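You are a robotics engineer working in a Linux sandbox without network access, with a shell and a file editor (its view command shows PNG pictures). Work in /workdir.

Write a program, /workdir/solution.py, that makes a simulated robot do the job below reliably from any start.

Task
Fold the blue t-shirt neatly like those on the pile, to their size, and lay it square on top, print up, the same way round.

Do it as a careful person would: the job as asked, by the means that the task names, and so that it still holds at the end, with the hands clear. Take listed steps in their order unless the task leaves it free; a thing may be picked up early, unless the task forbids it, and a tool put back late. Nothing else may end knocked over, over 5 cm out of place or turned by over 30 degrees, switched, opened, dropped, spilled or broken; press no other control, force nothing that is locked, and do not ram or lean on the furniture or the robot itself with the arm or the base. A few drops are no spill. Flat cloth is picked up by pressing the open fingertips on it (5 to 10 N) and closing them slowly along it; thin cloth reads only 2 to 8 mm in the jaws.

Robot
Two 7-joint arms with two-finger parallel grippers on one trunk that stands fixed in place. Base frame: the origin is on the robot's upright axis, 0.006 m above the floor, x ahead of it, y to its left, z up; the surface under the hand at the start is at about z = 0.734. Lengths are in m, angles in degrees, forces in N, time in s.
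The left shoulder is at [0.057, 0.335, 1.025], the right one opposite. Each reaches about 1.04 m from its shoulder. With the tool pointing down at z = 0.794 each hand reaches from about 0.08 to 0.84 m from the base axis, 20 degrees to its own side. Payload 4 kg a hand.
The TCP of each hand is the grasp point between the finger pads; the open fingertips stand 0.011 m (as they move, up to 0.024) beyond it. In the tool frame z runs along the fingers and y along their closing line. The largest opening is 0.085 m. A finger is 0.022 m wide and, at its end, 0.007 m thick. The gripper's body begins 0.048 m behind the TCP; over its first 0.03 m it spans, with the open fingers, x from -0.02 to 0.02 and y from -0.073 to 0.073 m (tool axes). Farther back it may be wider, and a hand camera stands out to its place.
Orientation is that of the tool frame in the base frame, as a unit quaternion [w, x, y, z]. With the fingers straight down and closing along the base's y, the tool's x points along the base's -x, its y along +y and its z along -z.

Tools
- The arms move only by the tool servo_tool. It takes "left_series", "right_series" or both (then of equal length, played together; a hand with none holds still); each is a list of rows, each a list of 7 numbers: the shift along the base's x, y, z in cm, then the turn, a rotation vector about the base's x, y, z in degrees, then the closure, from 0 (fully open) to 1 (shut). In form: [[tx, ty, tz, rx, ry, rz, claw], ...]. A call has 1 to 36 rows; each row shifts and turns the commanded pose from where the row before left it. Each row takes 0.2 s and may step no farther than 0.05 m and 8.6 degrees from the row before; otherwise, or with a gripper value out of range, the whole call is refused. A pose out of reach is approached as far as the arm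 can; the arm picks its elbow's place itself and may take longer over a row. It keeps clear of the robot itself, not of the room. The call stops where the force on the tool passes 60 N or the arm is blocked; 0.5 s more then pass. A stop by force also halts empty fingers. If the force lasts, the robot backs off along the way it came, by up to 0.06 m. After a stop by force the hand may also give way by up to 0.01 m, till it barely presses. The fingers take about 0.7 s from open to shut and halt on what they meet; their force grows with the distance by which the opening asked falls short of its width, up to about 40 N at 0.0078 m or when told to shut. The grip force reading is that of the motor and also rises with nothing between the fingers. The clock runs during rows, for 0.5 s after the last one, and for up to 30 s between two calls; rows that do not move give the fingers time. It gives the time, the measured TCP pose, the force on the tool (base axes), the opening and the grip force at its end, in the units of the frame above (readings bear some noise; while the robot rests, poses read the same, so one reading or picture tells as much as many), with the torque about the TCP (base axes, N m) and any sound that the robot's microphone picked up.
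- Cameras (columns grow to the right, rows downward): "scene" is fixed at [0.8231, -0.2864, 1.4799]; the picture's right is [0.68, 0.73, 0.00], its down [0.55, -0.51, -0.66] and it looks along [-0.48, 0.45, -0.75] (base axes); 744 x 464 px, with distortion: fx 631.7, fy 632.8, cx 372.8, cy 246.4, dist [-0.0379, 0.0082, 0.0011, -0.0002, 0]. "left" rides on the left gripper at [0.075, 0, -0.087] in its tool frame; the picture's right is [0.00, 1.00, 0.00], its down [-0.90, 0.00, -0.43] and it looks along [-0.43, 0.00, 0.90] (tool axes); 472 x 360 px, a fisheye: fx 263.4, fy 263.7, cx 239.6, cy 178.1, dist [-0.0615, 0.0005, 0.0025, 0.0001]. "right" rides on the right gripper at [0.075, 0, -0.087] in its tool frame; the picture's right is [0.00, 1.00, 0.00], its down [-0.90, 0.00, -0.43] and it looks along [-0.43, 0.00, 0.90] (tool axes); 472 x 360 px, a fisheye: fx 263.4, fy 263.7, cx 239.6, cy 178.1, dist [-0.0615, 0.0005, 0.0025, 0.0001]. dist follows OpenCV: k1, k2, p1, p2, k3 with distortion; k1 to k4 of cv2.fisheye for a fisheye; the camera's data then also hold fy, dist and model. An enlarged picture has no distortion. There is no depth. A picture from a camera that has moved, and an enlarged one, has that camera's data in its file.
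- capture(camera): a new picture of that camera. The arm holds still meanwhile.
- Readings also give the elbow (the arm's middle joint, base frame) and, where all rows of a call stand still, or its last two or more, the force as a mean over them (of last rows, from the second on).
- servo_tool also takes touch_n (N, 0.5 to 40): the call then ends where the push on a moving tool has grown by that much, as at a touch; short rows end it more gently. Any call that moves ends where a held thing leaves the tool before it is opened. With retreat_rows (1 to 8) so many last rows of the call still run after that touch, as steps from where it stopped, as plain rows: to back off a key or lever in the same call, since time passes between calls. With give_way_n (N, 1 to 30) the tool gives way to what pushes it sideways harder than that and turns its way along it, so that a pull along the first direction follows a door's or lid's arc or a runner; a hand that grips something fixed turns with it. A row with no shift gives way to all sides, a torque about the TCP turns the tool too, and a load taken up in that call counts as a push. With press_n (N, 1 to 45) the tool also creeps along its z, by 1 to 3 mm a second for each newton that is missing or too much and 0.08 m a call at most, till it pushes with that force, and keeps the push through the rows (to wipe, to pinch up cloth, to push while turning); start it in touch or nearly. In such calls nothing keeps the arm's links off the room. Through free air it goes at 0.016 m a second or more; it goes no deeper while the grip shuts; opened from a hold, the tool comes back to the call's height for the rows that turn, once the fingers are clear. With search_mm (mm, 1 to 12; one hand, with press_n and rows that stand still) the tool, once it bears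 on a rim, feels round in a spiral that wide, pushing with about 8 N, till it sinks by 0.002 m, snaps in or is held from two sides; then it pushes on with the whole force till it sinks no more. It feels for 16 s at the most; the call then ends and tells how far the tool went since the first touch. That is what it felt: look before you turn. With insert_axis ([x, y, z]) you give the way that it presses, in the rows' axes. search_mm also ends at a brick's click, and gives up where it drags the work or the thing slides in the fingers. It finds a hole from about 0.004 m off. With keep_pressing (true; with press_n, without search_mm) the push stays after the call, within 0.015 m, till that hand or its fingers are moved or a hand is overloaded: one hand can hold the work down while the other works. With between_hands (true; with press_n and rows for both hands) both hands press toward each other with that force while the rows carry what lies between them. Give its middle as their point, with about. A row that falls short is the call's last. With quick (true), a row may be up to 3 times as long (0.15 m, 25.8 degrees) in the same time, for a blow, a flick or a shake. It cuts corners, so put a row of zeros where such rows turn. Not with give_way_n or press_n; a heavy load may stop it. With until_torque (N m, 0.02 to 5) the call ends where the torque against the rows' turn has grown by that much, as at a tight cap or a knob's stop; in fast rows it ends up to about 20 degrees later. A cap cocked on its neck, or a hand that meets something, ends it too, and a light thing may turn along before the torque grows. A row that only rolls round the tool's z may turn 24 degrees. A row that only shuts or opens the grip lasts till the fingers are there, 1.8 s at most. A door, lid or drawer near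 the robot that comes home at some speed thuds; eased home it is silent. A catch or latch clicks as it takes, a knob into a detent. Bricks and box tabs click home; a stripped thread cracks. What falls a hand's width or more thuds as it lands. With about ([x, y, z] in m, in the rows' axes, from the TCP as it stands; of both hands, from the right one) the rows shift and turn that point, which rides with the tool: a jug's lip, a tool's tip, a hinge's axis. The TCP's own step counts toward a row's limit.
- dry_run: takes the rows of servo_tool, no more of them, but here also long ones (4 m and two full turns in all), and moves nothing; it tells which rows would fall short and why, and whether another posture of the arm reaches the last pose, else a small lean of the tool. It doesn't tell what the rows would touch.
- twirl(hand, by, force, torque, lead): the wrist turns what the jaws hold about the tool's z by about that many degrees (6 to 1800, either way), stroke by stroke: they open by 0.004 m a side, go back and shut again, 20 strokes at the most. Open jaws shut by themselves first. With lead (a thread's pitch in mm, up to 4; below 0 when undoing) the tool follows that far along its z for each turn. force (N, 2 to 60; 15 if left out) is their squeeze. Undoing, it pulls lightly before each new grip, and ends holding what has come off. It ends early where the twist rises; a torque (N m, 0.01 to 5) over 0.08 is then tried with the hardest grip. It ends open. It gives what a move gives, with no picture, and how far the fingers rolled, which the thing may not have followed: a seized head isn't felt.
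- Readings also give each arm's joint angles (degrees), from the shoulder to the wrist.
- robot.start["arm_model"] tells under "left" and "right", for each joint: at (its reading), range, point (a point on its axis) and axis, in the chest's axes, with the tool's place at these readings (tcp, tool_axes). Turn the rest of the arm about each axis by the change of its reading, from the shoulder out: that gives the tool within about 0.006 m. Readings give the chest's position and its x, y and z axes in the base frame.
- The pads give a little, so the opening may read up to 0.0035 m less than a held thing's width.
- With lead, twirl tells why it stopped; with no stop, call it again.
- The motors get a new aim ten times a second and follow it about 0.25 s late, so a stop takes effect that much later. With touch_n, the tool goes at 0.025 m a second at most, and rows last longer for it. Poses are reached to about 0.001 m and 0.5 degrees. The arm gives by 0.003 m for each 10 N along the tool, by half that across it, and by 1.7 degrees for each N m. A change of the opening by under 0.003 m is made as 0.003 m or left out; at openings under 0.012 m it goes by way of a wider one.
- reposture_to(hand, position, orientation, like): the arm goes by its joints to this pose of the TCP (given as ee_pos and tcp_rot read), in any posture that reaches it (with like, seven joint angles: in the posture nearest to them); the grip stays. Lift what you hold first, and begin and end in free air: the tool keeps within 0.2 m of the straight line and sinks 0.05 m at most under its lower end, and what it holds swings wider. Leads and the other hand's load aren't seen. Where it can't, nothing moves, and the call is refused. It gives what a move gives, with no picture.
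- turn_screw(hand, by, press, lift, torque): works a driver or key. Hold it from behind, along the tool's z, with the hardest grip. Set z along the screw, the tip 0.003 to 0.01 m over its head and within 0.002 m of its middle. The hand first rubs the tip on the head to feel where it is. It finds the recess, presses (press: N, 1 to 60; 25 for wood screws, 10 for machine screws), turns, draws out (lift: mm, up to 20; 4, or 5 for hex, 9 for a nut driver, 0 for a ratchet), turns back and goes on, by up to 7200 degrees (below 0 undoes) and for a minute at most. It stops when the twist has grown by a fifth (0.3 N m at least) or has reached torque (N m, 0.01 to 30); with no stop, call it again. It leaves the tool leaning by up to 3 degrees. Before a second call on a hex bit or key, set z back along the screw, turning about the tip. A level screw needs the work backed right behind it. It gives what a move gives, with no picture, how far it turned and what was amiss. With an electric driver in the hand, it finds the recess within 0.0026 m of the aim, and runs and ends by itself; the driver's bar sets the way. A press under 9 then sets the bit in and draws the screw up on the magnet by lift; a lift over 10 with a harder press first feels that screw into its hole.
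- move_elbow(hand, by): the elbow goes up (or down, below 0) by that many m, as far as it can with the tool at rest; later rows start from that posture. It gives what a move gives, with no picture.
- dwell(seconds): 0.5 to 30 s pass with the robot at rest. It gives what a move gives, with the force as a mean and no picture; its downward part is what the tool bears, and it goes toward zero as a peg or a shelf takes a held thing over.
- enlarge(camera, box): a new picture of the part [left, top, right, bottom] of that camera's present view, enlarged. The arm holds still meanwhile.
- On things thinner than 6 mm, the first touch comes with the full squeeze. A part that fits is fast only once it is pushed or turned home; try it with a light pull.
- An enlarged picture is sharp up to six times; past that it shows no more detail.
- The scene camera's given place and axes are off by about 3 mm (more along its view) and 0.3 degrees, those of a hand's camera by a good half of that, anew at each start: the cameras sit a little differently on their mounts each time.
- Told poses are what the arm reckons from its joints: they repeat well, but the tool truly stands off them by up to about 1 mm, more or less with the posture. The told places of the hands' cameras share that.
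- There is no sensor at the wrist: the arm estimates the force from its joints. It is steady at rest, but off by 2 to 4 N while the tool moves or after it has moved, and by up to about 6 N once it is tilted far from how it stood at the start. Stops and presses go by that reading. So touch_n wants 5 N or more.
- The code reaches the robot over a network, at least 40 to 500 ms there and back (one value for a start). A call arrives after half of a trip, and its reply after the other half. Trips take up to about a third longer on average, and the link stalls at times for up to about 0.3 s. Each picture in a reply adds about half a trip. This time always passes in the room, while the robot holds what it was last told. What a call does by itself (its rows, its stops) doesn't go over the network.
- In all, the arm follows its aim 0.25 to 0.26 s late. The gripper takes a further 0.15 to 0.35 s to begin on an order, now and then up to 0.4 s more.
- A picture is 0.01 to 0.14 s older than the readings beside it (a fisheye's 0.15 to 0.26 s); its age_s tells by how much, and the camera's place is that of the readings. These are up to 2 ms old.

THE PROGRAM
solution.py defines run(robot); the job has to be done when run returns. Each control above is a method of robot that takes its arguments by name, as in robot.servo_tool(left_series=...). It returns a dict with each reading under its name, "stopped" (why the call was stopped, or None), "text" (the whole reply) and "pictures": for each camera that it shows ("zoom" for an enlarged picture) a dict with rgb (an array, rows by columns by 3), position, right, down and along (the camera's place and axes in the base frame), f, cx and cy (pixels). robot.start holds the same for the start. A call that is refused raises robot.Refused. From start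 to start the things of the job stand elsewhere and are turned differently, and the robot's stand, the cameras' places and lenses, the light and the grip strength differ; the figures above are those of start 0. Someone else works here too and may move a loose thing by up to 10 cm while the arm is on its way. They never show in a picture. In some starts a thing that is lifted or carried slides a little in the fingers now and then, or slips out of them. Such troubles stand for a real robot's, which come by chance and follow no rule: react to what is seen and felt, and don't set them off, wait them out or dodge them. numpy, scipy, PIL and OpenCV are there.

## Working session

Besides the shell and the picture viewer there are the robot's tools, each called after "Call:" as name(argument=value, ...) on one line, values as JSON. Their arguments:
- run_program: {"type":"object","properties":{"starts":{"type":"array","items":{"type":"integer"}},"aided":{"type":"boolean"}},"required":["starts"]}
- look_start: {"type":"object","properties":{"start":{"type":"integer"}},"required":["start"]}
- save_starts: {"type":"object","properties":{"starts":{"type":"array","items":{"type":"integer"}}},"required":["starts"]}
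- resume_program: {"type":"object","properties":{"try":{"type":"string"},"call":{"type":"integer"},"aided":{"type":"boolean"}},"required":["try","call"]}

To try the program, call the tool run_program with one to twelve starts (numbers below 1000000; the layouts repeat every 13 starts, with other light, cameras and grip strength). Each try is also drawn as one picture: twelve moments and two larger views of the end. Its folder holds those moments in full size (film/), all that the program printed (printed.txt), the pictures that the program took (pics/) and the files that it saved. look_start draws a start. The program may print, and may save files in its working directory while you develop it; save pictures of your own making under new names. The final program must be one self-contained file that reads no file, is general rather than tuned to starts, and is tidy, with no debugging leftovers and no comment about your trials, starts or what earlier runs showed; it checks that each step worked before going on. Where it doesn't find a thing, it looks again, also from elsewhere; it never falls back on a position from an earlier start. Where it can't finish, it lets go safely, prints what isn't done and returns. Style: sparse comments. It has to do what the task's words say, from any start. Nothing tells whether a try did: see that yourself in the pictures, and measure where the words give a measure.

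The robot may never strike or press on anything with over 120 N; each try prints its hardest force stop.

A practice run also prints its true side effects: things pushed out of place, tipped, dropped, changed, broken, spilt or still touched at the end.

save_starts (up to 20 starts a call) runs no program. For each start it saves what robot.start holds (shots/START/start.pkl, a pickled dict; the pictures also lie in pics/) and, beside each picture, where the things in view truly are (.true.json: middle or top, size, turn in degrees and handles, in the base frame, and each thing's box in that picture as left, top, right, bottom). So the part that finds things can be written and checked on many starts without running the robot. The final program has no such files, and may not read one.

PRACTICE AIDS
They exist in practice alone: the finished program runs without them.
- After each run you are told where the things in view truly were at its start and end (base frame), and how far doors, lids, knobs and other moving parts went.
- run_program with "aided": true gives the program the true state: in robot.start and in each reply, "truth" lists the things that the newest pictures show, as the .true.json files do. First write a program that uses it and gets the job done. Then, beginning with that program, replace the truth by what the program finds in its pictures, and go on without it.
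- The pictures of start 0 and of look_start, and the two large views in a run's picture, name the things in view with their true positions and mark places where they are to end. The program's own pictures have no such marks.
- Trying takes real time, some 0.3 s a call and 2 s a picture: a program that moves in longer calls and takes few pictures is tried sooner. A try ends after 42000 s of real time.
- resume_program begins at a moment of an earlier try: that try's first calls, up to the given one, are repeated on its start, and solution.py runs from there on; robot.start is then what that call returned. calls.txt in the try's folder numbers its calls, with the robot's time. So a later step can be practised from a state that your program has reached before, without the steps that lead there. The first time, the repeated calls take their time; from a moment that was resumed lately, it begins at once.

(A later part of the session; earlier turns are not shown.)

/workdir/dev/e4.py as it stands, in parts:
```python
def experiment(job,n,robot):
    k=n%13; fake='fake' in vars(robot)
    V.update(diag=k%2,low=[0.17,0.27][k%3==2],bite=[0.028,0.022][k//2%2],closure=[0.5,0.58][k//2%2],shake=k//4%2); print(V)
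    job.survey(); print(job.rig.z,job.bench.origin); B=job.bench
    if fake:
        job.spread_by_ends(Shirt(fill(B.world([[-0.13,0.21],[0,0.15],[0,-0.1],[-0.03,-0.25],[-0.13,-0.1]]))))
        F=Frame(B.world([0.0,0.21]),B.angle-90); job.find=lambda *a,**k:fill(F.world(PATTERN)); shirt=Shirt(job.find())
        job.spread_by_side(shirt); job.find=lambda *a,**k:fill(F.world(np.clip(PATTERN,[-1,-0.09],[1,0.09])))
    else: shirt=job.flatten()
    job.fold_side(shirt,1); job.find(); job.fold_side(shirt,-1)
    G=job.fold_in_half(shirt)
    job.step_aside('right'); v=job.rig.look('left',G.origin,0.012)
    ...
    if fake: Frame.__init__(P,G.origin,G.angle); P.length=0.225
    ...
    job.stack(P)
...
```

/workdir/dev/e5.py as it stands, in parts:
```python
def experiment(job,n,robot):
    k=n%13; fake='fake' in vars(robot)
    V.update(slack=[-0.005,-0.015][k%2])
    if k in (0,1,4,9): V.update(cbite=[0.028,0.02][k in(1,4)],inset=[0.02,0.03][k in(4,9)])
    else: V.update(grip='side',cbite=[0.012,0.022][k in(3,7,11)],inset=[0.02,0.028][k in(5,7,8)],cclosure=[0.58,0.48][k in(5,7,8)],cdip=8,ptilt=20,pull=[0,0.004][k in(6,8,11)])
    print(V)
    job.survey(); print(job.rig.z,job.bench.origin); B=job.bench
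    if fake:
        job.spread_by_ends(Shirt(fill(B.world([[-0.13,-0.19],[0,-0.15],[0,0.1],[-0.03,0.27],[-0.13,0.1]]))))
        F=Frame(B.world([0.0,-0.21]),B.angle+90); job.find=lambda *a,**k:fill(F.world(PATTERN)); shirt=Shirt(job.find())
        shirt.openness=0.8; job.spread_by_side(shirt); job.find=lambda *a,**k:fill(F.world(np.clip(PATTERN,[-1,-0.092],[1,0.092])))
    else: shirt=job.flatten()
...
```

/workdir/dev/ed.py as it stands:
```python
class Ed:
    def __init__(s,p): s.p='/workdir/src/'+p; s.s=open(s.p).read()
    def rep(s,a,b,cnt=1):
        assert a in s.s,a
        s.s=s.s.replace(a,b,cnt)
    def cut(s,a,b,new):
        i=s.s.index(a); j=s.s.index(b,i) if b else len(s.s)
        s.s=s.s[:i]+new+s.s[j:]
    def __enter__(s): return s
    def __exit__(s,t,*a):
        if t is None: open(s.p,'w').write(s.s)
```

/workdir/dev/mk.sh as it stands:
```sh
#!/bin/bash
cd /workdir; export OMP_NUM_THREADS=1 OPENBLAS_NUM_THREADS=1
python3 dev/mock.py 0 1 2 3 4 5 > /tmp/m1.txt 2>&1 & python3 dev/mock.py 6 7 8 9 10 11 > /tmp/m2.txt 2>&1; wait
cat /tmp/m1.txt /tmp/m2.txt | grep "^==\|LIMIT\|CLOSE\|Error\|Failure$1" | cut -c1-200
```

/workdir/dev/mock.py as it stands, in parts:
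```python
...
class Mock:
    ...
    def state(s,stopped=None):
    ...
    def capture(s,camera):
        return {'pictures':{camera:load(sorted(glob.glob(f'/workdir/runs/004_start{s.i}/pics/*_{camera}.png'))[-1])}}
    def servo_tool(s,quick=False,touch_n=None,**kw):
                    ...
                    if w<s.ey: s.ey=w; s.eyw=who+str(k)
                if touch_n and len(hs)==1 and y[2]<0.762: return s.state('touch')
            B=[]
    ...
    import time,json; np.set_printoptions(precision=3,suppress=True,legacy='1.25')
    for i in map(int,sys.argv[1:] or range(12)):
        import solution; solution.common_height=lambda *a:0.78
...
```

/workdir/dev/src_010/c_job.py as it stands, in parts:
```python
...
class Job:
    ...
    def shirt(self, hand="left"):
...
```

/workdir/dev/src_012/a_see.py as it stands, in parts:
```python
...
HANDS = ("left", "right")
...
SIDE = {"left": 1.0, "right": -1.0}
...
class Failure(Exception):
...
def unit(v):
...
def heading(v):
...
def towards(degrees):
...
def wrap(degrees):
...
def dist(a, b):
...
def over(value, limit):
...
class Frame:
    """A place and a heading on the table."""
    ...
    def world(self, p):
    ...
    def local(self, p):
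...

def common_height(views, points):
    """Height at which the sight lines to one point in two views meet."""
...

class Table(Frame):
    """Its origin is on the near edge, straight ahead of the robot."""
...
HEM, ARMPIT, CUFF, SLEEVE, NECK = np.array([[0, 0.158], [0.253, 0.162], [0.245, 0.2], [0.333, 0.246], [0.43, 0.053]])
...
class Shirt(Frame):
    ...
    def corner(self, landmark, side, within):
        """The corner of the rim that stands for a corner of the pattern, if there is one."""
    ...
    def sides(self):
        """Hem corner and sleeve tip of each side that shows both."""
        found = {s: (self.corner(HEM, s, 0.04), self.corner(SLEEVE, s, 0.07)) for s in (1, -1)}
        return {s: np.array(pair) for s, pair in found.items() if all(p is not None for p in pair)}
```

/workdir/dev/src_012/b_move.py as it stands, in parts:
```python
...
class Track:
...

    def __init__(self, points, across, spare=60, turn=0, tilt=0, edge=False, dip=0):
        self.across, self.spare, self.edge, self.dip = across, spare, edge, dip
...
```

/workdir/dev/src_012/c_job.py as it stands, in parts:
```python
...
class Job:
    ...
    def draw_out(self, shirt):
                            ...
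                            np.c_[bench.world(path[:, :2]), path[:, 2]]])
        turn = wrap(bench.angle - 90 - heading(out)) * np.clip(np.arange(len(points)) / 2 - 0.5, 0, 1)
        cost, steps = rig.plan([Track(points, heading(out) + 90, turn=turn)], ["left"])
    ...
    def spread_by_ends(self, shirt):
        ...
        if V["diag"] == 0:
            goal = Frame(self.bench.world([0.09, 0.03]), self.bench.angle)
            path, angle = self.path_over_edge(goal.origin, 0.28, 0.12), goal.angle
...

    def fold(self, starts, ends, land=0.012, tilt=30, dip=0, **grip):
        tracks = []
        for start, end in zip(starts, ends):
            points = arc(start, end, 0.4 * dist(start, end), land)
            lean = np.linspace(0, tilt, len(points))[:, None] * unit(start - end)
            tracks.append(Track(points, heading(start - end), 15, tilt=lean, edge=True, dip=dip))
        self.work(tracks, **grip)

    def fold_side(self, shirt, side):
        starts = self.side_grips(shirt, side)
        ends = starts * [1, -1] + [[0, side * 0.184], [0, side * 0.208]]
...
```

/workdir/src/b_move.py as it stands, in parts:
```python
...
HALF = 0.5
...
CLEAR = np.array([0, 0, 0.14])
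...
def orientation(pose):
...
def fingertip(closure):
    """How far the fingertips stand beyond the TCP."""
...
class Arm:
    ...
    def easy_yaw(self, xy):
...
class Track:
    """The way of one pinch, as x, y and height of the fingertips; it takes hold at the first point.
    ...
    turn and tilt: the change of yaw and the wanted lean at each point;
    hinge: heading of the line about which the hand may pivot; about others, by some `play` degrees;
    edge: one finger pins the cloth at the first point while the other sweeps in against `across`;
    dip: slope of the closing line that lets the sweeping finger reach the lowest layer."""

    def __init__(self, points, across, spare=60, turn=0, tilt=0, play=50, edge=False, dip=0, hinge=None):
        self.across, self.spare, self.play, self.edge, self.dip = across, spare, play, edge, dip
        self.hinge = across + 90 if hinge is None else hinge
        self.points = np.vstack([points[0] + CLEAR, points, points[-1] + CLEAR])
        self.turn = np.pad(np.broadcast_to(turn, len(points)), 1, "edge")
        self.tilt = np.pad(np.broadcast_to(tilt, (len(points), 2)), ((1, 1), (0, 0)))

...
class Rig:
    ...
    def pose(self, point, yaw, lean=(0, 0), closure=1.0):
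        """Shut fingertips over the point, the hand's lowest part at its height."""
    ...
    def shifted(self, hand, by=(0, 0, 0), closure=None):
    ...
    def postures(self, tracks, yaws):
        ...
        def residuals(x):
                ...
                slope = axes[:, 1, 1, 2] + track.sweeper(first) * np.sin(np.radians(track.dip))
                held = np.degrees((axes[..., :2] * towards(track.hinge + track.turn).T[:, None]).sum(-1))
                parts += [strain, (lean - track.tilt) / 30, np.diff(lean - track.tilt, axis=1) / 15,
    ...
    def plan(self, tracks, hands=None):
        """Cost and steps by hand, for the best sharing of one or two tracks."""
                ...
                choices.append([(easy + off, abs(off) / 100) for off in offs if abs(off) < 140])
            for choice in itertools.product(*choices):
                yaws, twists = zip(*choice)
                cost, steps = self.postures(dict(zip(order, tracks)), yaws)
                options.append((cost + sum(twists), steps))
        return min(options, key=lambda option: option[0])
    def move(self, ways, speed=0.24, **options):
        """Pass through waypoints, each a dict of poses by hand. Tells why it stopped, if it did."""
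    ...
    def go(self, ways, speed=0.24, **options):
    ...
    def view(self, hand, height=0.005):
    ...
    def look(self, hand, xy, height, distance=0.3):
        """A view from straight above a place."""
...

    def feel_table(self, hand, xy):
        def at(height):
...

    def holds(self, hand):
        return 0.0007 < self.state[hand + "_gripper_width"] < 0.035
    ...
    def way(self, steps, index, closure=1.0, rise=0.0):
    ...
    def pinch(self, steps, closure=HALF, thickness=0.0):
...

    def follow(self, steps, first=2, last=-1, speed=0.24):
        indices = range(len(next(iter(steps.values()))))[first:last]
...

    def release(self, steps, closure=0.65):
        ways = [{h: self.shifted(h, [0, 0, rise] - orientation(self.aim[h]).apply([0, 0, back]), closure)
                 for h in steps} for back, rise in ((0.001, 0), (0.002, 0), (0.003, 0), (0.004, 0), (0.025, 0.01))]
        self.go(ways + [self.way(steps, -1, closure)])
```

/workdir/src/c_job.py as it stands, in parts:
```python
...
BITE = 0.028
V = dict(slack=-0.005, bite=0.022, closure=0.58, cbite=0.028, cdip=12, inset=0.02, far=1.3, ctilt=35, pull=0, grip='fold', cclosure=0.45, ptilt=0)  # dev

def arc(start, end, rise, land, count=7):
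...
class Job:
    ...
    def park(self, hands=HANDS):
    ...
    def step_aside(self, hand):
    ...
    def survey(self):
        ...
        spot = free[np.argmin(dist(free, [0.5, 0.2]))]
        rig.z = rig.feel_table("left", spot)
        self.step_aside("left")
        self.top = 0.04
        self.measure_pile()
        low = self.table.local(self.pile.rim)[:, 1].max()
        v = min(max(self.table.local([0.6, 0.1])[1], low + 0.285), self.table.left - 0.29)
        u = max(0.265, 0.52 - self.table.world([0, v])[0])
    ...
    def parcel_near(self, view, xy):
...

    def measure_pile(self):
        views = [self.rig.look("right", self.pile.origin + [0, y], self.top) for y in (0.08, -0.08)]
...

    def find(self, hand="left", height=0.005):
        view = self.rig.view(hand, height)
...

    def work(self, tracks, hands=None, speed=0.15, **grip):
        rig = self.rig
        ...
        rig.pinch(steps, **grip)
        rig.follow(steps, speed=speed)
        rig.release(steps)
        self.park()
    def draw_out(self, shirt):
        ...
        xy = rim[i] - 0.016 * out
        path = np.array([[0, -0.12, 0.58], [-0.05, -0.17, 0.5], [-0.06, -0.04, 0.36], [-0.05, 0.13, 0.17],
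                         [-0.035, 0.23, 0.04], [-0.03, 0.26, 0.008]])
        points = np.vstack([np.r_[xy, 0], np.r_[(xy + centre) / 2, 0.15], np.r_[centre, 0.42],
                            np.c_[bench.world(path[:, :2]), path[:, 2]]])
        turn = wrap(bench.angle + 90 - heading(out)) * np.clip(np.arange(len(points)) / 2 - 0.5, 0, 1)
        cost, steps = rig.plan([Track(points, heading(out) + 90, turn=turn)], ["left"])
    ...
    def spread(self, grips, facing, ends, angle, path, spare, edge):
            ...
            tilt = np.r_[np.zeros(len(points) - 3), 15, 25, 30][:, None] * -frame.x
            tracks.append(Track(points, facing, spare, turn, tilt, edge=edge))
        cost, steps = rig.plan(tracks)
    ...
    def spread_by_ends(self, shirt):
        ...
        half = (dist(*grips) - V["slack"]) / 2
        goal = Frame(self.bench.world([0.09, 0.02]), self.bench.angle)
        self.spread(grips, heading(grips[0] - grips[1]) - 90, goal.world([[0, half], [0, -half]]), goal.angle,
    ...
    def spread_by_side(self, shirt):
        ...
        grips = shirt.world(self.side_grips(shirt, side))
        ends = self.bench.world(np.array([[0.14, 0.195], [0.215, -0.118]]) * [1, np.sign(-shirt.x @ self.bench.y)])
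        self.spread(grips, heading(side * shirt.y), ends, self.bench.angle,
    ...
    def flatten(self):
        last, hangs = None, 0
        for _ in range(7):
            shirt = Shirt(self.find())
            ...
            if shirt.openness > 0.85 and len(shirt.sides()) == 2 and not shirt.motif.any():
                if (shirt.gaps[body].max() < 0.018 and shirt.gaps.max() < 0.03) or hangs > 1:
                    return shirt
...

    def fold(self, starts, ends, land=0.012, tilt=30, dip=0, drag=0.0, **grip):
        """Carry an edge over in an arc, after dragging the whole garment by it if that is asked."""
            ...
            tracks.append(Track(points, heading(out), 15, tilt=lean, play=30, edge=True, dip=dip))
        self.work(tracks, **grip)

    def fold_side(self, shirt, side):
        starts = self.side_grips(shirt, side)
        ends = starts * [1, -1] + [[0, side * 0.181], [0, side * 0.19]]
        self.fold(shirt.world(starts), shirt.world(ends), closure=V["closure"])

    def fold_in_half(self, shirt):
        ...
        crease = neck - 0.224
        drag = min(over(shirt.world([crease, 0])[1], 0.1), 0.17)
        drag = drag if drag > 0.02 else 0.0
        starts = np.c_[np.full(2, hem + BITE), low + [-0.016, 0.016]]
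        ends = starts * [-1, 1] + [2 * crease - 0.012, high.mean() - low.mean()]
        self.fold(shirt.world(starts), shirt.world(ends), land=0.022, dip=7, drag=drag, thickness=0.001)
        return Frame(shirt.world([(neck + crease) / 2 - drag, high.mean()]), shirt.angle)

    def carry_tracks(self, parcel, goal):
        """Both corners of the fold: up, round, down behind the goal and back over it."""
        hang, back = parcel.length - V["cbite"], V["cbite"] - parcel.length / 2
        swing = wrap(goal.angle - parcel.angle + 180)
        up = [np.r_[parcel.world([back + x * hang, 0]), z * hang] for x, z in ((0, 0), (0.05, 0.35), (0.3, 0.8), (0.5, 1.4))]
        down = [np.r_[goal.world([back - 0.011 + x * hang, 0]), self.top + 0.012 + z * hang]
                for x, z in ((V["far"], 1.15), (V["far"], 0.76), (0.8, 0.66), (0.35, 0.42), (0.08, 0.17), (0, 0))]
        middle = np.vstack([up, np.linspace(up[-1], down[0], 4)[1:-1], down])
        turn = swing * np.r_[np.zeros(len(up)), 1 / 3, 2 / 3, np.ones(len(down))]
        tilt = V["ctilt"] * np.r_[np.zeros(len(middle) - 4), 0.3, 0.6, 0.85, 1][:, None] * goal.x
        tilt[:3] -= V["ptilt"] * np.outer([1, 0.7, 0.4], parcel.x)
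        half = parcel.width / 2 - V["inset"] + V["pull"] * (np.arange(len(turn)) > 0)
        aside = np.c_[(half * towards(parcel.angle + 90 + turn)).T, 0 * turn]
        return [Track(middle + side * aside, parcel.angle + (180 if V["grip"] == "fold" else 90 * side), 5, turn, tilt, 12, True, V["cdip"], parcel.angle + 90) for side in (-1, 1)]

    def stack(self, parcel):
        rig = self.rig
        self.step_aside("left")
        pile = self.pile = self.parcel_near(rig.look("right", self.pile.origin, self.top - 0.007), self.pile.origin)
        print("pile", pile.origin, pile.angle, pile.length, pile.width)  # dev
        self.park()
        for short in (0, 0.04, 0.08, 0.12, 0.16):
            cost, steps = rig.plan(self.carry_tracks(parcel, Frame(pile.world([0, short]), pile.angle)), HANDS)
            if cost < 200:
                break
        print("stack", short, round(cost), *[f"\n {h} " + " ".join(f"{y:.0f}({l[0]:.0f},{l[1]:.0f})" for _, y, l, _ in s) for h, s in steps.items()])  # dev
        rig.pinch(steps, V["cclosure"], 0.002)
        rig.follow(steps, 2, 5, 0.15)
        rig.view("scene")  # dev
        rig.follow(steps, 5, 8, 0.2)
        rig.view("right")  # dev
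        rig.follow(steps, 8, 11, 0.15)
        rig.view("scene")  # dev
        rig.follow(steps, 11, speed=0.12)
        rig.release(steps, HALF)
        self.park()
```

```bash
cd /workdir && cp -r src dev/src_013 && PYTHONPATH=dev python3 - <<'PY'
from ed import Ed
with Ed('a_see.py') as e:
    e.cut('def common_height','class Table','')
    e.rep("found = {s: (self.corner(HEM, s, 0.04),","within = 0.04 if self.openness < 0.78 else 0.09\n        found = {s: (self.corner(HEM, s, within),")
with Ed('b_move.py') as e:
    e.rep("hinge: heading of the line about which the hand may pivot; about others, by some `play` degrees;","play: by about how many degrees the fingers may twist the held edge;")
    e.rep(", dip=0, hinge=None):",", dip=0):")
    e.rep("        self.hinge = across + 90 if hinge is None else hinge\n","")
    e.rep("towards(track.hinge + track.turn).T","towards(first + track.turn).T")
    e.rep('''            for choice in itertools.product(*choices):
''','''            crossed = sum(-SIDE[h] * t.points[:, 1] for h, t in zip(order, tracks)).max() * (len(tracks) - 1)
            for choice in itertools.product(*choices):
''')
    e.rep("cost + sum(twists), steps","cost + sum(twists) + 3000 * over(crossed, 0.06), steps")
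    e.cut('    def feel_table','    def holds','''    def feel(self, hand, xy, above):
        """Touches a top that lies lower than `above`, and tells its z."""
        def at(height):
            return {hand: self.pose(np.r_[xy, height], self.arms[hand].easy_yaw(xy), closure=HALF)}

        self.go([at(above + 0.1), at(above)])
        if not self.move([at(-0.04)], 0.012, touch_n=6):
            raise Failure("no top was felt")
        self.go([{hand: self.aim[hand]}] * 8, press_n=6)
        z = self.state[hand + "_ee_pos"][2] - fingertip(HALF)
        self.go([{hand: self.shifted(hand, [0, 0, 0.12])}])
        return z

''')
    e.cut('    def release',None,'''    def release(self, steps, closure=0.65, wipe=None):
        """Open and draw back; with `wipe`, stroke the pinched edge flat by that shift first."""
        ways = [{h: self.shifted(h, [0, 0, 0.001 * i], closure) for h in steps} for i in (0.5, 1, 1.5, 2)]
        for hand in steps:
            by = np.r_[wipe, 0.002] if wipe is not None else [0, 0, 0.01] - orientation(self.aim[hand]).apply([0, 0, 0.025])
            ways[4:] = [{**dict(*ways[4:]), hand: self.shifted(hand, by, closure)}]
        self.go(ways, 0.12)
        self.go([{h: self.shifted(h, [0, 0, 0.03], min(closure, 0.65)) for h in steps}, self.way(steps, -1, 0.65)])
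''')
with Ed('c_job.py') as e:
    e.cut('V = dict(','\n\n\ndef arc','V = dict(slack=-0.015, bite=0.024, closure=0.55, cbite=0.028, cdip=8, inset=0.02, far=1.15, ctilt=20, span=0, land=0.011, wipe=0.05, wclosure=0.8, fwipe=0)  # dev')
    e.rep('''        rig.z = rig.feel_table("left", spot)
        self.step_aside("left")
        self.top = 0.04
        self.measure_pile()
''','''        rig.z = rig.feel("left", spot, 0.04)
        self.step_aside("left")
        self.top = 0.04
        self.locate_pile()
        self.top = rig.feel("right", self.pile.origin, 0.08) - rig.z
        self.locate_pile()
''')
    e.rep("self.table.local([0.6, 0.1])[1], low + 0.285), self.table.left - 0.29)","self.table.local([0.6, 0])[1], low + 0.28), self.table.left - 0.32)")
    e.cut('    def measure_pile','    def find','''    def locate_pile(self):
        self.pile = self.parcel_near(self.rig.look("right", self.pile.origin, self.top - 0.012), self.pile.origin)
        print("pile", np.r_[self.top, self.pile.origin, self.pile.angle, self.pile.length, self.pile.width])  # dev

''')
    e.rep("def work(self, tracks, hands=None, speed=0.15, **grip):","def work(self, tracks, hands=None, speed=0.15, wipe=None, **grip):")
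    e.rep('''        rig.follow(steps, speed=speed)
        rig.release(steps)''','''        rig.follow(steps, speed=speed)
        rig.release(steps, 0.65 if wipe is None else V["wclosure"], wipe)''')
    e.rep('''[[0, -0.12, 0.58], [-0.05, -0.17, 0.5], [-0.06, -0.04, 0.36], [-0.05, 0.13, 0.17],
                         [-0.035, 0.23, 0.04], [-0.03, 0.26, 0.008]]''','''[[0, 0.18, 0.58], [-0.05, 0.23, 0.5], [-0.06, 0.1, 0.36], [-0.05, -0.08, 0.17],
                         [-0.035, -0.19, 0.04], [-0.03, -0.22, 0.008]]''')
    e.rep("wrap(bench.angle + 90 - heading(out))","wrap(bench.angle - 90 - heading(out))")
    e.rep("self.bench.world([0.09, 0.02])","self.bench.world([0.09, 0.03])")
    e.rep("[[0.14, 0.195], [0.215, -0.118]]",'[[0.14, 0.195 + V["span"]], [0.215, -0.118]]')
    e.rep("or hangs > 1:","or hangs > 3:")
    e.rep("for _ in range(7):","for _ in range(9):")
    e.cut('    def fold(self','    def fold_side','''    def fold(self, starts, ends, land=0.012, tilt=30, dip=0, **grip):
        """Carry an edge over in an arc."""
        tracks = []
        for start, end in zip(starts, ends):
            out, points = unit(start - end), arc(start, end, 0.4 * dist(start, end), land)
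            lean = np.linspace(0, tilt, len(points))[:, None] * out
            tracks.append(Track(points, heading(out), 15, tilt=lean, play=30, edge=True, dip=dip))
        self.work(tracks, wipe=V["fwipe"] * out if V["fwipe"] else None, **grip)

''')
    e.rep('closure=V["closure"])','land=0.008 if V["fwipe"] else 0.012, closure=V["closure"])')
    e.cut('        drag = min(',None,'''        starts = np.c_[np.full(2, hem + BITE), low + [-0.016, 0.016]]
        ends = starts * [-1, 1] + [2 * crease - 0.012, high.mean() - low.mean()]
        self.fold(shirt.world(starts), shirt.world(ends), land=0.013 if V["fwipe"] else 0.022, dip=7, thickness=0.001)
        return Frame(shirt.world([(neck + crease) / 2, high.mean()]), shirt.angle)

    def carry_tracks(self, parcel, goal):
        """Both shoulders with the hem on them: up, round, down before the goal and on over it."""
        front = parcel.length / 2 - 0.016 - V["cbite"]
        hang, swing = front + parcel.length / 2, wrap(goal.angle - parcel.angle + 180)
        up = [np.r_[parcel.world([front - x * hang, 0]), z * hang] for x, z in ((0, 0), (0.05, 0.35), (0.3, 0.8), (0.45, 1.5))]
        down = [np.r_[goal.world([front + 0.006 - x * hang, 0]), self.top + V["land"] + z * hang]
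                for x, z in ((V["far"], 1.25), (V["far"], 0.82), (0.75, 0.68), (0.35, 0.42), (0.08, 0.17), (0, 0))]
        middle = np.vstack([up, np.linspace(up[-1], down[0], 4)[1:-1], down])
        turn = swing * np.r_[np.zeros(len(up)), 1 / 3, 2 / 3, np.ones(len(down))]
        tilt = -V["ctilt"] * np.r_[np.zeros(len(middle) - 4), 0.3, 0.6, 0.85, 1][:, None] * goal.x
        aside = np.c_[(parcel.width / 2 - V["inset"]) * towards(parcel.angle + 90 + turn).T, 0 * turn]
        return [Track(middle + side * aside, parcel.angle, 8, turn, tilt, 12, True, V["cdip"]) for side in (-1, 1)]

    def stack(self, parcel):
        rig = self.rig
        self.step_aside("left")
        self.locate_pile()
        self.park()
        pile = self.pile
        for short in (0, 0.04, 0.08, 0.12, 0.16):
            cost, steps = rig.plan(self.carry_tracks(parcel, Frame(pile.world([0, short]), pile.angle)), HANDS)
            if cost < 200:
                break
        print("stack", short, round(cost), *[f"\\n {h} " + " ".join(f"{y:.0f}({l[0]:.0f},{l[1]:.0f})" for _, y, l, _ in s) for h, s in steps.items()])  # dev
        rig.pinch(steps, 1 - (V["cbite"] + 0.022) / 0.085, 0.002)
        rig.follow(steps, 2, 5, 0.15)
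        rig.view("scene")  # dev
        rig.follow(steps, 5, 8, 0.2)
        rig.view("right")  # dev
        rig.follow(steps, 8, speed=0.15)
        rig.view("right")  # dev
        rig.release(steps, V["wclosure"], V["wipe"] * pile.x)
        self.park()
''')
s=open('dev/e5.py').read()
i=s.index("    V.update(slack"); j=s.index("    print(V)",i)
s=s[:i]+"""    V.update(span=[0,0.015][k%2],fwipe=[0,0.04][k//2%2],wclosure=[0.82,0.68,0.65][k%3],wipe=[0.05,0.055,0.005][k%3],cbite=[0.028,0.034][k//4==1],inset=[0.02,0.028][k//4==2])
"""+s[j:]
s=s.replace("[[-0.13,-0.19],[0,-0.15],[0,0.1],[-0.03,0.27],[-0.13,0.1]]","[[-0.13,0.21],[0,0.15],[0,-0.1],[-0.03,-0.24],[-0.13,-0.1]]").replace("B.world([0.0,-0.21]),B.angle+90","B.world([0.0,0.21]),B.angle-90")
open('dev/e6.py','w').write(s)
s=open('dev/mock.py').read()
s=s.replace("y[2]<0.762:","y[2]<(0.762 if h=='left' else 0.805):").replace("range(12)","range(13)")
s=s.replace("f'/workdir/runs/004_start{s.i}/pics/*_{camera}.png'","f'/workdir/runs/01[12]_start{s.i}/caps/00[45]_{camera}.png'")
open('dev/mock.py','w').write(s)
PY
sed -i 's/10 11 >/10 11 12 >/' dev/mk.sh; ./build.sh dev/e6.py && dev/mk.sh '\|^stack'; grep -A2 "^stack" /tmp/m2.txt | cut -c1-200 | sed -n '1,8p;21,28p'
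```

```text
  CLOSE fold_in_half/fold/work/pinch 0 0.019 (10, 6)
stack 0 26 
IndexError: list index out of range
stack 0 14 
IndexError: list index out of range
stack 0 14 
 left 175(19,-4) 174(19,6) 175(18,-2) 176(17,-5) 177(17,-7) 147(14,-9) 119(12,-11) 90(10,-13) 90(11,-14) 91(9,-12) 90(11,-15) 90(13,-18) 90(13,-19) 88(27,-14) 
 right 176(-1,13) 176(-1,8) 176(-0,9) 176(0,10) 175(3,11) 148(0,6) 120(-4,2) 92(-11,3) 92(-8,2) 92(-11,1) 92(-15,1) 92(-19,0) 92(-21,0) 92(-1,1)
```

```bash
cd /workdir && tail -12 /tmp/m1.txt
```

```text
    job.stack(P)
    ~~~~~~~~~^^^
  File "/workdir/solution.py", line 863, in stack
    rig.view("scene")  # dev
    ~~~~~~~~^^^^^^^^^
  File "/workdir/solution.py", line 545, in view
    return View(self.robot.capture(camera=hand)["pictures"][hand], self.z + height)
                ~~~~~~~~~~~~~~~~~~^^^^^^^^^^^^^
  File "/workdir/dev/mock.py", line 29, in capture
    return {'pictures':{camera:load(sorted(glob.glob(f'/workdir/runs/01[12]_start{s.i}/caps/00[45]_{camera}.png'))[-1])}}
                                    ~~~~~~~~~~~~~~~~~~~~~~~~~~~~~~~~~~~~~~~~~~~~~~~~~~~~~~~~~~~~~~~~~~~~~~~~~~~~~~^^^^
IndexError: list index out of range
```

```bash
cd /workdir && sed -i "s/caps\/00\[45\]_{camera}.png/caps\/00[45]_{camera.replace(\"scene\",\"left\")}.png/" dev/mock.py && dev/mk.sh '\|^stack'; grep -A2 "^stack" /tmp/m2.txt | cut -c1-200 | sed -n '5,8p;21,28p'
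```

```text
  CLOSE fold_in_half/fold/work/pinch 0 0.019 (10, 6)
stack 0 26 
  LIMIT stack/release left 6 [ 23.  84. -37.   3.  11.  90.  79.] [ 0.68 -0.09  0.82]
  LIMIT stack/release right 6 [ 12.  77.  23.  16. -17. 109. -95.] [ 0.64 -0.26  0.82]
  LIMIT stack/release left 0 [ 28.  88. -38. -16.  13. 103.  80.] [ 0.69 -0.09  0.85]
  LIMIT stack/park left 0 [ 42.  92. -29. -68.  22. 130.  79.] [ 0.62 -0.05  0.99]
  LIMIT step_aside left 0 [ 20.  58. -17. -69.  64. 154.  40.] [0.5  0.3  1.27]
  LIMIT park left 0 [ -5.  56. -39. -59.  57. 145.  47.] [0.54 0.49 1.25]
== 0 [0.63 0.23] 178 wall 0.13 step_aside2 -0.53 0.019 5
stack 0 12 
== 1 [0.52 0.  ] 178 wall 0.06 fold_in_half/fold/work/release0 -0.59 0.034 5
stack 0 14 
== 2 [0.59 0.01] 178 wall 0.06 fold_in_half/fold/work/release3 -0.54 0.024 5
stack 0 9 
  LIMIT stack/release right 6 [  4.  79.  10.   9.  -5. 108. -71.] [ 0.7  -0.31  0.82]
  LIMIT stack/release right 0 [  3.  81.  11.  -2.  -6. 116. -71.] [ 0.7  -0.31  0.85]
  LIMIT stack/park right 0 [  3.  90.  -4. -70.   6. 153. -55.] [ 0.62 -0.32  1.01]
  LIMIT look right 0 [  8.  67.   6. -76. -17. 167. -22.] [ 0.5  -0.25  1.21]
  LIMIT park right 0 [  4.  78.   3. -87. -20. 173. -20.] [ 0.51 -0.28  1.12]
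== 3 [0.62 0.11] 177 wall 0.19 stack/follow11 -0.59 0.023 5
  CLOSE fold_in_half/fold/work/park 0 0.014 (3, 4)
stack 0 15 
  LIMIT stack/release left 6 [ 51.  93. -55. -33.  43.  82.  96.] [ 0.6  -0.16  0.78]
  LIMIT stack/release left 0 [ 50.  90. -54. -31.  43.  83.  95.] [ 0.69 -0.24  0.86]
  LIMIT stack/park left 0 [ 65.  88. -50. -69.  51. 100.  98.] [ 0.62 -0.17  0.99]
== 4 [0.58 0.13] 178 wall 0.13 stack/release6 -0.54 0.014 5
stack 0 12 
== 5 [0.58 0.  ] 178 wall 0.09 fold_in_half/fold/work/release5 -0.62 0.031 5
stack 0 14 
== 6 [0.61 0.01] 177 wall 0.15 fold_in_half/fold/work/release3 -0.67 0.023 5
stack 0 34 
  LIMIT stack/release left 6 [ 43.  90. -73. -25.  46.  76. 113.] [ 0.66 -0.17  0.77]
  LIMIT stack/release right 6 [ -15.  105.   26.  -59.  -31.  147. -118.] [ 0.69 -0.38  0.82]
  LIMIT stack/release left 0 [ 42.  88. -73. -23.  47.  77. 111.] [ 0.73 -0.22  0.85]
  LIMIT stack/release right 0 [ -14.  102.   25.  -58.  -31.  149. -118.] [ 0.6  -0.4   0.84]
  LIMIT stack/park left 0 [ 62.  82. -68. -69.  53.  93. 118.] [ 0.65 -0.17  0.99]
  LIMIT stack/park right 0 [  -8.   95.   19.  -88.  -35.  168. -125.] [ 0.53 -0.36  0.98]
  LIMIT look right 0 [ -4.  62.  25. -72. -69. 151. -57.] [ 0.52 -0.22  1.21]
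  LIMIT park right 0 [ -9.  74.  24. -79. -71. 150. -54.] [ 0.55 -0.25  1.12]
== 7 [0.72 0.13] 179 wall 0.16 stack/release0 -0.59 0.031 5
stack 0 24 
== 8 [0.66 0.05] 177 wall 0.13 fold_in_half/fold/work/release0 -0.64 0.032 5
stack 0 19 
  LIMIT stack/release left 6 [ 26.  87. -36.  -5.  13.  86.  65.] [ 0.73 -0.11  0.82]
  LIMIT stack/release right 6 [ 14.  64.  21.  45. -16.  81. -81.] [ 0.74 -0.25  0.82]
  LIMIT stack/release left 0 [ 26.  84. -37.  -4.  14.  87.  64.] [ 0.72 -0.11  0.85]
  LIMIT stack/park left 0 [  215.   628.  -728.   422.  1261.  -236. -1033.] [ 0.65 -0.08  1.  ]
  LIMIT step_aside left 0 [  197.   661.  -725.   424.  1291.  -199. -1068.] [0.5  0.25 1.27]
  LIMIT park left 0 [  167.   661.  -743.   417.  1282.  -206. -1053.] [0.54 0.47 1.25]
== 9 [0.6  0.17] 178 wall 0.1 step_aside2 -0.5 0.029 5
stack 0.12 87 
  LIMIT stack/release right 6 [-16.  85.  33.  -8. -21. 106. -47.] [ 0.73 -0.57  0.82]
== 10 [0.63 0.  ] 181 wall 0.19 survey/feel2 -0.89 0.023 6
stack 0 20 
== 11 [ 0.61 -0.  ] 178 wall 0.14 stack/follow14 -0.68 0.022 5
stack 0 28 
  LIMIT stack/release left 6 [ 30.  87. -54.   6.  39.  53.  75.] [ 0.8  -0.22  0.82]
  LIMIT stack/release right 6 [ -2.  84.  14.  -4.  -9. 100. -91.] [ 0.77 -0.37  0.82]
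  LIMIT stack/release left 0 [ 34.  87. -56.  -4.  39.  60.  78.] [ 0.8  -0.22  0.85]
  LIMIT stack/release right 0 [  2.  69.  16.  26.  -9.  85. -88.] [ 0.79 -0.37  0.85]
  LIMIT stack/park left 0 [ 59.  86. -57. -57.  53.  84.  84.] [ 0.71 -0.18  0.99]
== 12 [0.62 0.08] 178 wall 0.14 fold_in_half/fold/work/release5 -0.63 0.022 6
stack 0 34 
 left 168(29,-1) 167(29,2) 168(27,-3) 170(26,-8) 172(24,-13) 131(17,-18) 92(10,-23) 53(4,-27) 53(3,-28) 53(1,-27) 53(3,-28) 51(9,-32) 51(11,-33) 48(20,-38) 
 right 182(14,14) 182(12,9) 182(12,13) 181(16,19) 179(23,23) 145(15,6) 109(7,-5) 72(-2,-9) 72(-3,-10) 72(-8,-7) 73(-14,-5) 73(-18,-3) 73(-19,-2) 72(-2,-10)
--
stack 0 20 
 left 175(28,0) 173(29,5) 175(26,0) 176(25,-4) 177(25,-8) 154(22,-13) 131(21,-19) 105(24,-28) 106(24,-23) 107(20,-25) 107(18,-27) 108(18,-29) 108(17,-30) 102(34,-23) 
 right 174(1,9) 174(2,8) 174(2,6) 174(2,6) 174(4,7) 153(3,4) 131(2,1) 109(2,0) 109(1,-0) 109(-4,-2) 109(-10,-4) 109(-14,-6) 109(-16,-7) 109(2,-0)
--
stack 0 28 
 left 183(27,-3) 180(26,8) 182(26,0) 182(24,-3) 185(25,-8) 149(20,-13) 114(16,-18) 79(12,-22) 79(13,-24) 79(12,-25) 78(16,-27) 76(22,-30) 75(23,-32) 74(34,-29) 
 right 185(5,13) 185(5,9) 185(5,10) 185(7,11) 184(12,15) 152(9,6) 120(7,-0) 87(5,-4) 87(5,-5) 87(1,-5) 87(-2,-5) 87(-1,-5) 87(0,-5) 86(16,-6)
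```

```bash
cd /workdir && PYTHONPATH=dev python3 - <<'PY'
from ed import Ed
with Ed('b_move.py') as e:
    e.rep("lets the sweeping finger reach the lowest layer.","lets the sweeping finger reach the lowest layer;\n    away: the shift with which the opened fingers leave the last point.")
    e.rep(", dip=0):",", dip=0, away=(0, 0, 0.03)):")
    e.rep("points, points[-1] + CLEAR])","points, points[-1] + away, points[-1] + away + CLEAR])")
    e.rep('len(points)), 1, "edge")','len(points)), (1, 2), "edge")')
    e.rep("((1, 1), (0, 0)))",'((1, 2), (0, 0)), "edge")')
    e.rep("first=2, last=-1","first=2, last=-2")
    e.cut('    def release',None,'''    def release(self, steps, closure=0.65):
        self.go([self.way(steps, -3, closure, 0.0005 * i) for i in range(1, 5)] + [self.way(steps, -2, closure)], 0.12)
        self.go([self.way(steps, -1, min(closure, 0.65))])
''')
with Ed('c_job.py') as e:
    e.rep("speed=0.15, wipe=None, **grip):","speed=0.15, **grip):")
    e.rep('0.65 if wipe is None else V["wclosure"], wipe)','V["wclosure"] if V["fwipe"] else 0.65)')
    e.rep('self.work(tracks, wipe=V["fwipe"] * out if V["fwipe"] else None, **grip)','self.work(tracks, **grip)')
    e.rep('edge=True, dip=dip))','edge=True, dip=dip, away=np.r_[V["fwipe"] * out, 0.002] if V["fwipe"] else np.r_[0.012 * out, 0.03]))')
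    e.rep('tilt, edge=edge))','tilt, edge=edge, away=np.r_[0.012 * frame.x, 0.03]))')
    e.rep('True, V["cdip"]) for','True, V["cdip"], np.r_[V["wipe"] * goal.x, 0.002]) for')
    e.rep('V["wclosure"], V["wipe"] * pile.x)','V["wclosure"])')
PY
./build.sh dev/e6.py && dev/mk.sh '\|^stack'
```

```text
stack 0 30 
== 0 [0.63 0.23] 176 wall 0.13 step_aside2 -0.53 0.03 6
stack 0 16 
== 1 [0.52 0.  ] 176 wall 0.02 fold_in_half/fold/work/release2 -0.59 0.03 6
stack 0 17 
== 2 [0.59 0.01] 176 wall 0.05 fold_in_half/fold/work/park0 -0.54 0.026 6
stack 0 12 
== 3 [0.62 0.11] 174 wall 0.19 stack/follow11 -0.59 0.033 7
stack 0 21 
== 4 [0.58 0.13] 175 wall 0.11 fold_in_half/fold/work/park1 -0.54 0.026 6
  CLOSE fold_in_half/fold/work/pinch 0 0.016 (8, 6)
  CLOSE fold_in_half/fold/work/follow 4 0.02 (8, 6)
  CLOSE fold_in_half/fold/work/park 0 0.017 (3, 1)
stack 0 15 
== 5 [0.58 0.  ] 179 wall 0.09 stack/follow14 -0.62 0.014 6
  CLOSE fold_in_half/fold/work/pinch 1 0.019 (8, 6)
stack 0 18 
== 6 [0.61 0.01] 175 wall 0.2 fold_in_half/fold/work/release3 -0.67 0.019 6
stack 0 42 
== 7 [0.72 0.13] 178 wall 0.19 step_aside2 -0.59 0.031 6
stack 0 29 
== 8 [0.66 0.05] 175 wall 0.22 stack/follow11 -0.64 0.022 6
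stack 0 24 
== 9 [0.6  0.17] 175 wall 0.1 step_aside2 -0.5 0.029 7
stack 0.12 117 
== 10 [0.63 0.  ] 179 wall 0.19 survey/feel2 -0.89 0.025 7
  CLOSE fold_in_half/fold/work/pinch 0 0.018 (8, 6)
stack 0 24 
== 11 [ 0.61 -0.  ] 176 wall 0.15 stack/follow14 -0.68 0.017 6
stack 0 37 
== 12 [0.62 0.08] 177 wall 0.16 fold_in_half/fold/work/follow17 -0.63 0.024 7
```

```bash
cd /workdir && sed -i 's/else 0.022, dip=7/else 0.022, tilt=15, dip=7/' src/c_job.py && ./build.sh dev/e6.py && OMP_NUM_THREADS=1 python3 dev/mock.py 1 2 | grep "^==\|LIMIT\|CLOSE"
```

```text
== 1 [0.52 0.  ] 176 wall 0.11 stack/follow11 -0.59 0.025 6
== 2 [0.59 0.01] 176 wall 0.11 fold_in_half/fold/work/park0 -0.54 0.026 7
```

Call:
run_program(starts=[273,274,275,276,277,278,279,280,281,282,284,285], aided=true)

```text
start 273: the program ran to its end; ended at 349 s after 136 calls; force stops 0; side effects: none; picture: runs/014_start273/film.png
truly, at the start (base frame, m): blue t-shirt middle [0.675, 0.111, 0.756], its own corners (two of the hem, then the upper outer ends) [[0.691, 0.1, 0.731], [0.672, 0.165, 0.732], [0.66, 0.205, 0.736], [0.721, 0.024, 0.731]], the middle of its top edge [0.703, 0.223, 0.732], 24% lying open; folded blue t-shirt middle [0.559, -0.164, 0.761], turned -96.0 degrees; folded blue t-shirt middle [0.569, -0.164, 0.74], turned -99.0 degrees
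truly, at the end (base frame, m): blue t-shirt middle [0.532, -0.169, 0.792], its own corners (two of the hem, then the upper outer ends) [[0.633, -0.133, 0.783], [0.645, -0.196, 0.781], [0.523, -0.137, 0.788], [0.542, -0.198, 0.78]], the middle of its top edge [0.595, -0.218, 0.802], 25% lying open

start 274: the program ran to its end; ended at 305 s after 117 calls; force stops 0; side effects: shop shirt is still touched; picture: runs/014_start274/film.png
truly, at the start (base frame, m): blue t-shirt middle [0.641, -0.026, 0.765], its own corners (two of the hem, then the upper outer ends) [[0.659, -0.033, 0.741], [0.626, 0.025, 0.741], [0.605, 0.062, 0.745], [0.705, -0.101, 0.741]], the middle of its top edge [0.643, 0.089, 0.741], 24% lying open; folded blue t-shirt middle [0.644, -0.392, 0.771], turned -92.0 degrees; folded blue t-shirt middle [0.654, -0.389, 0.75], turned -95.0 degrees
truly, at the end (base frame, m): blue t-shirt middle [0.655, -0.074, 0.752], its own corners (two of the hem, then the upper outer ends) [[0.619, -0.157, 0.746], [0.706, -0.162, 0.744], [0.643, -0.108, 0.762], [0.701, -0.093, 0.757]], the middle of its top edge [0.65, -0.186, 0.744], 25% lying open; folded blue t-shirt middle [0.654, -0.389, 0.75], turned -95.0 degrees; folded blue t-shirt middle [0.644, -0.392, 0.771], turned -92.0 degrees
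Slipped('the cloth is not in the fingers')

start 275: the program ran to its end; ended at 188 s after 75 calls; force stops 0; side effects: shop shirt is still touched; picture: runs/014_start275/film.png
truly, at the start (base frame, m): blue t-shirt middle [0.603, -0.016, 0.763], its own corners (two of the hem, then the upper outer ends) [[0.618, -0.027, 0.738], [0.603, 0.038, 0.738], [0.593, 0.079, 0.742], [0.644, -0.106, 0.738]], the middle of its top edge [0.637, 0.094, 0.739], 24% lying open; folded blue t-shirt middle [0.52, -0.366, 0.768], turned -96.0 degrees; folded blue t-shirt middle [0.53, -0.364, 0.747], turned -99.0 degrees
truly, at the end (base frame, m): blue t-shirt middle [0.586, -0.003, 0.742], its own corners (two of the hem, then the upper outer ends) [[0.499, 0.234, 0.739], [0.686, 0.209, 0.75], [0.586, -0.07, 0.76], [0.365, -0.076, 0.738]], the middle of its top edge [0.59, -0.206, 0.739], 76% lying open; folded blue t-shirt middle [0.53, -0.364, 0.747], turned -99.0 degrees; folded blue t-shirt middle [0.52, -0.366, 0.768], turned -96.0 degrees
Slipped('the cloth is not in the fingers')

start 276: the program ran to its end; ended at 272 s after 96 calls; force stops 0; side effects: none; picture: runs/014_start276/film.png
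truly, at the start (base frame, m): blue t-shirt middle [0.636, 0.013, 0.757], its own corners (two of the hem, then the upper outer ends) [[0.654, 0.005, 0.733], [0.624, 0.065, 0.733], [0.604, 0.102, 0.737], [0.697, -0.065, 0.732]], the middle of its top edge [0.644, 0.128, 0.733], 24% lying open; folded blue t-shirt middle [0.563, -0.295, 0.763], turned -69.0 degrees; folded blue t-shirt middle [0.57, -0.291, 0.741], turned -71.0 degrees
truly, at the end (base frame, m): blue t-shirt middle [0.596, 0.058, 0.747], its own corners (two of the hem, then the upper outer ends) [[0.504, -0.03, 0.747], [0.686, -0.007, 0.784], [0.607, 0.058, 0.747], [0.611, 0.045, 0.76]], the middle of its top edge [0.583, -0.052, 0.733], 27% lying open; folded blue t-shirt middle [0.563, -0.295, 0.763], turned -69.0 degrees; folded blue t-shirt middle [0.57, -0.291, 0.741], turned -71.0 degrees
Failure('stopped in row 4 (left hand): the arm was blocked (arm near the other arm); the commanded pose is now the measured one')

start 277: the program ran to its end; ended at 324 s after 136 calls; force stops 0; side effects: none; picture: runs/014_start277/film.png
truly, at the start (base frame, m): blue t-shirt middle [0.605, 0.076, 0.766], its own corners (two of the hem, then the upper outer ends) [[0.622, 0.07, 0.742], [0.587, 0.126, 0.742], [0.565, 0.162, 0.746], [0.672, 0.004, 0.742]], the middle of its top edge [0.602, 0.191, 0.742], 24% lying open; folded blue t-shirt middle [0.579, -0.268, 0.772], turned -117.0 degrees; folded blue t-shirt middle [0.588, -0.265, 0.751], turned -119.0 degrees
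truly, at the end (base frame, m): blue t-shirt middle [0.579, -0.256, 0.795], its own corners (two of the hem, then the upper outer ends) [[0.686, -0.287, 0.793], [0.654, -0.338, 0.798], [0.599, -0.221, 0.798], [0.555, -0.29, 0.789]], the middle of its top edge [0.67, -0.301, 0.794], 27% lying open

start 278: the program ran to its end; ended at 296 s after 121 calls; force stops 0; side effects: none; picture: runs/014_start278/film.png
truly, at the start (base frame, m): blue t-shirt middle [0.68, 0.039, 0.759], its own corners (two of the hem, then the upper outer ends) [[0.697, 0.03, 0.735], [0.671, 0.092, 0.735], [0.654, 0.13, 0.739], [0.735, -0.043, 0.734]], the middle of its top edge [0.695, 0.153, 0.735], 24% lying open; folded blue t-shirt middle [0.573, -0.387, 0.765], turned -87.0 degrees; folded blue t-shirt middle [0.585, -0.377, 0.743], turned -90.0 degrees
truly, at the end (base frame, m): blue t-shirt middle [0.554, -0.382, 0.789], its own corners (two of the hem, then the upper outer ends) [[0.659, -0.348, 0.788], [0.659, -0.461, 0.794], [0.562, -0.373, 0.79], [0.566, -0.421, 0.78]], the middle of its top edge [0.646, -0.387, 0.783], 26% lying open

start 279: the program ran to its end; ended at 355 s after 135 calls; force stops 0; side effects: none; picture: runs/014_start279/film.png
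truly, at the start (base frame, m): blue t-shirt middle [0.589, -0.128, 0.769], its own corners (two of the hem, then the upper outer ends) [[0.602, -0.142, 0.744], [0.598, -0.075, 0.744], [0.595, -0.033, 0.748], [0.614, -0.223, 0.744]], the middle of its top edge [0.641, -0.025, 0.745], 24% lying open; folded blue t-shirt middle [0.52, -0.376, 0.774], turned -87.0 degrees; folded blue t-shirt middle [0.532, -0.367, 0.753], turned -90.0 degrees
truly, at the end (base frame, m): blue t-shirt middle [0.494, -0.386, 0.804], its own corners (two of the hem, then the upper outer ends) [[0.619, -0.297, 0.796], [0.61, -0.448, 0.797], [0.479, -0.341, 0.798], [0.446, -0.363, 0.799]], the middle of its top edge [0.553, -0.437, 0.814], 28% lying open

start 280: the program ran to its end; ended at 250 s after 96 calls; force stops 0; side effects: shop shirt is still touched; picture: runs/014_start280/film.png
truly, at the start (base frame, m): blue t-shirt middle [0.629, 0.029, 0.77], its own corners (two of the hem, then the upper outer ends) [[0.642, 0.015, 0.746], [0.638, 0.082, 0.746], [0.634, 0.124, 0.75], [0.656, -0.066, 0.745]], the middle of its top edge [0.68, 0.132, 0.746], 24% lying open; folded blue t-shirt middle [0.611, -0.261, 0.776], turned -114.0 degrees; folded blue t-shirt middle [0.621, -0.258, 0.754], turned -117.0 degrees
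truly, at the end (base frame, m): blue t-shirt middle [0.717, 0.161, 0.75], its own corners (two of the hem, then the upper outer ends) [[0.616, 0.396, 0.755], [0.807, 0.383, 0.757], [0.724, 0.04, 0.766], [0.506, 0.062, 0.748]], the middle of its top edge [0.744, -0.042, 0.746], 71% lying open; folded blue t-shirt middle [0.621, -0.258, 0.754], turned -117.0 degrees; folded blue t-shirt middle [0.611, -0.261, 0.776], turned -114.0 degrees
Slipped('the cloth is not in the fingers')

start 281: the program ran to its end; ended at 277 s after 118 calls; force stops 0; side effects: none; picture: runs/014_start281/film.png
truly, at the start (base frame, m): blue t-shirt middle [0.67, 0.009, 0.759], its own corners (two of the hem, then the upper outer ends) [[0.686, -0.001, 0.735], [0.664, 0.063, 0.735], [0.65, 0.102, 0.739], [0.72, -0.076, 0.734]], the middle of its top edge [0.693, 0.122, 0.735], 24% lying open; folded blue t-shirt middle [0.663, -0.336, 0.765], turned -80.0 degrees; folded blue t-shirt middle [0.674, -0.324, 0.743], turned -82.0 degrees
truly, at the end (base frame, m): blue t-shirt middle [0.653, -0.337, 0.79], its own corners (two of the hem, then the upper outer ends) [[0.743, -0.303, 0.784], [0.776, -0.351, 0.789], [0.635, -0.33, 0.792], [0.663, -0.377, 0.784]], the middle of its top edge [0.754, -0.33, 0.791], 24% lying open

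start 282: the program ran to its end; ended at 343 s after 143 calls; force stops 0; side effects: none; picture: runs/014_start282/film.png
truly, at the start (base frame, m): blue t-shirt middle [0.622, 0.173, 0.765], its own corners (two of the hem, then the upper outer ends) [[0.641, 0.175, 0.74], [0.583, 0.21, 0.74], [0.547, 0.231, 0.744], [0.715, 0.14, 0.74]], the middle of its top edge [0.567, 0.273, 0.74], 24% lying open; folded blue t-shirt middle [0.616, -0.202, 0.77], turned -84.0 degrees; folded blue t-shirt middle [0.625, -0.198, 0.749], turned -86.0 degrees
truly, at the end (base frame, m): blue t-shirt middle [0.608, -0.203, 0.799], its own corners (two of the hem, then the upper outer ends) [[0.73, -0.159, 0.796], [0.726, -0.235, 0.788], [0.58, -0.156, 0.802], [0.591, -0.226, 0.801]], the middle of its top edge [0.687, -0.223, 0.803], 26% lying open

start 284: the program ran to its end; ended at 276 s after 118 calls; force stops 0; side effects: none; picture: runs/014_start284/film.png
truly, at the start (base frame, m): blue t-shirt middle [0.622, -0.132, 0.761], its own corners (two of the hem, then the upper outer ends) [[0.639, -0.139, 0.736], [0.605, -0.081, 0.736], [0.583, -0.045, 0.74], [0.688, -0.205, 0.736]], the middle of its top edge [0.621, -0.017, 0.737], 24% lying open; folded blue t-shirt middle [0.56, -0.452, 0.766], turned -71.0 degrees; folded blue t-shirt middle [0.568, -0.447, 0.745], turned -73.0 degrees
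truly, at the end (base frame, m): blue t-shirt middle [0.527, -0.424, 0.782], its own corners (two of the hem, then the upper outer ends) [[0.472, -0.292, 0.743], [0.561, -0.317, 0.773], [0.559, -0.528, 0.783], [0.518, -0.375, 0.782]], the middle of its top edge [0.667, -0.414, 0.779], 35% lying open

start 285: the program ran to its end; ended at 279 s after 120 calls; force stops 0; side effects: none; picture: runs/014_start285/film.png
truly, at the start (base frame, m): blue t-shirt middle [0.623, -0.055, 0.759], its own corners (two of the hem, then the upper outer ends) [[0.64, -0.062, 0.735], [0.609, -0.003, 0.735], [0.589, 0.034, 0.739], [0.686, -0.131, 0.734]], the middle of its top edge [0.628, 0.06, 0.735], 24% lying open; folded blue t-shirt middle [0.688, -0.302, 0.765], turned -94.0 degrees; folded blue t-shirt middle [0.698, -0.304, 0.744], turned -97.0 degrees
truly, at the end (base frame, m): blue t-shirt middle [0.706, -0.325, 0.793], its own corners (two of the hem, then the upper outer ends) [[0.798, -0.252, 0.786], [0.821, -0.33, 0.755], [0.704, -0.304, 0.811], [0.742, -0.345, 0.784]], the middle of its top edge [0.787, -0.381, 0.803], 26% lying open
```

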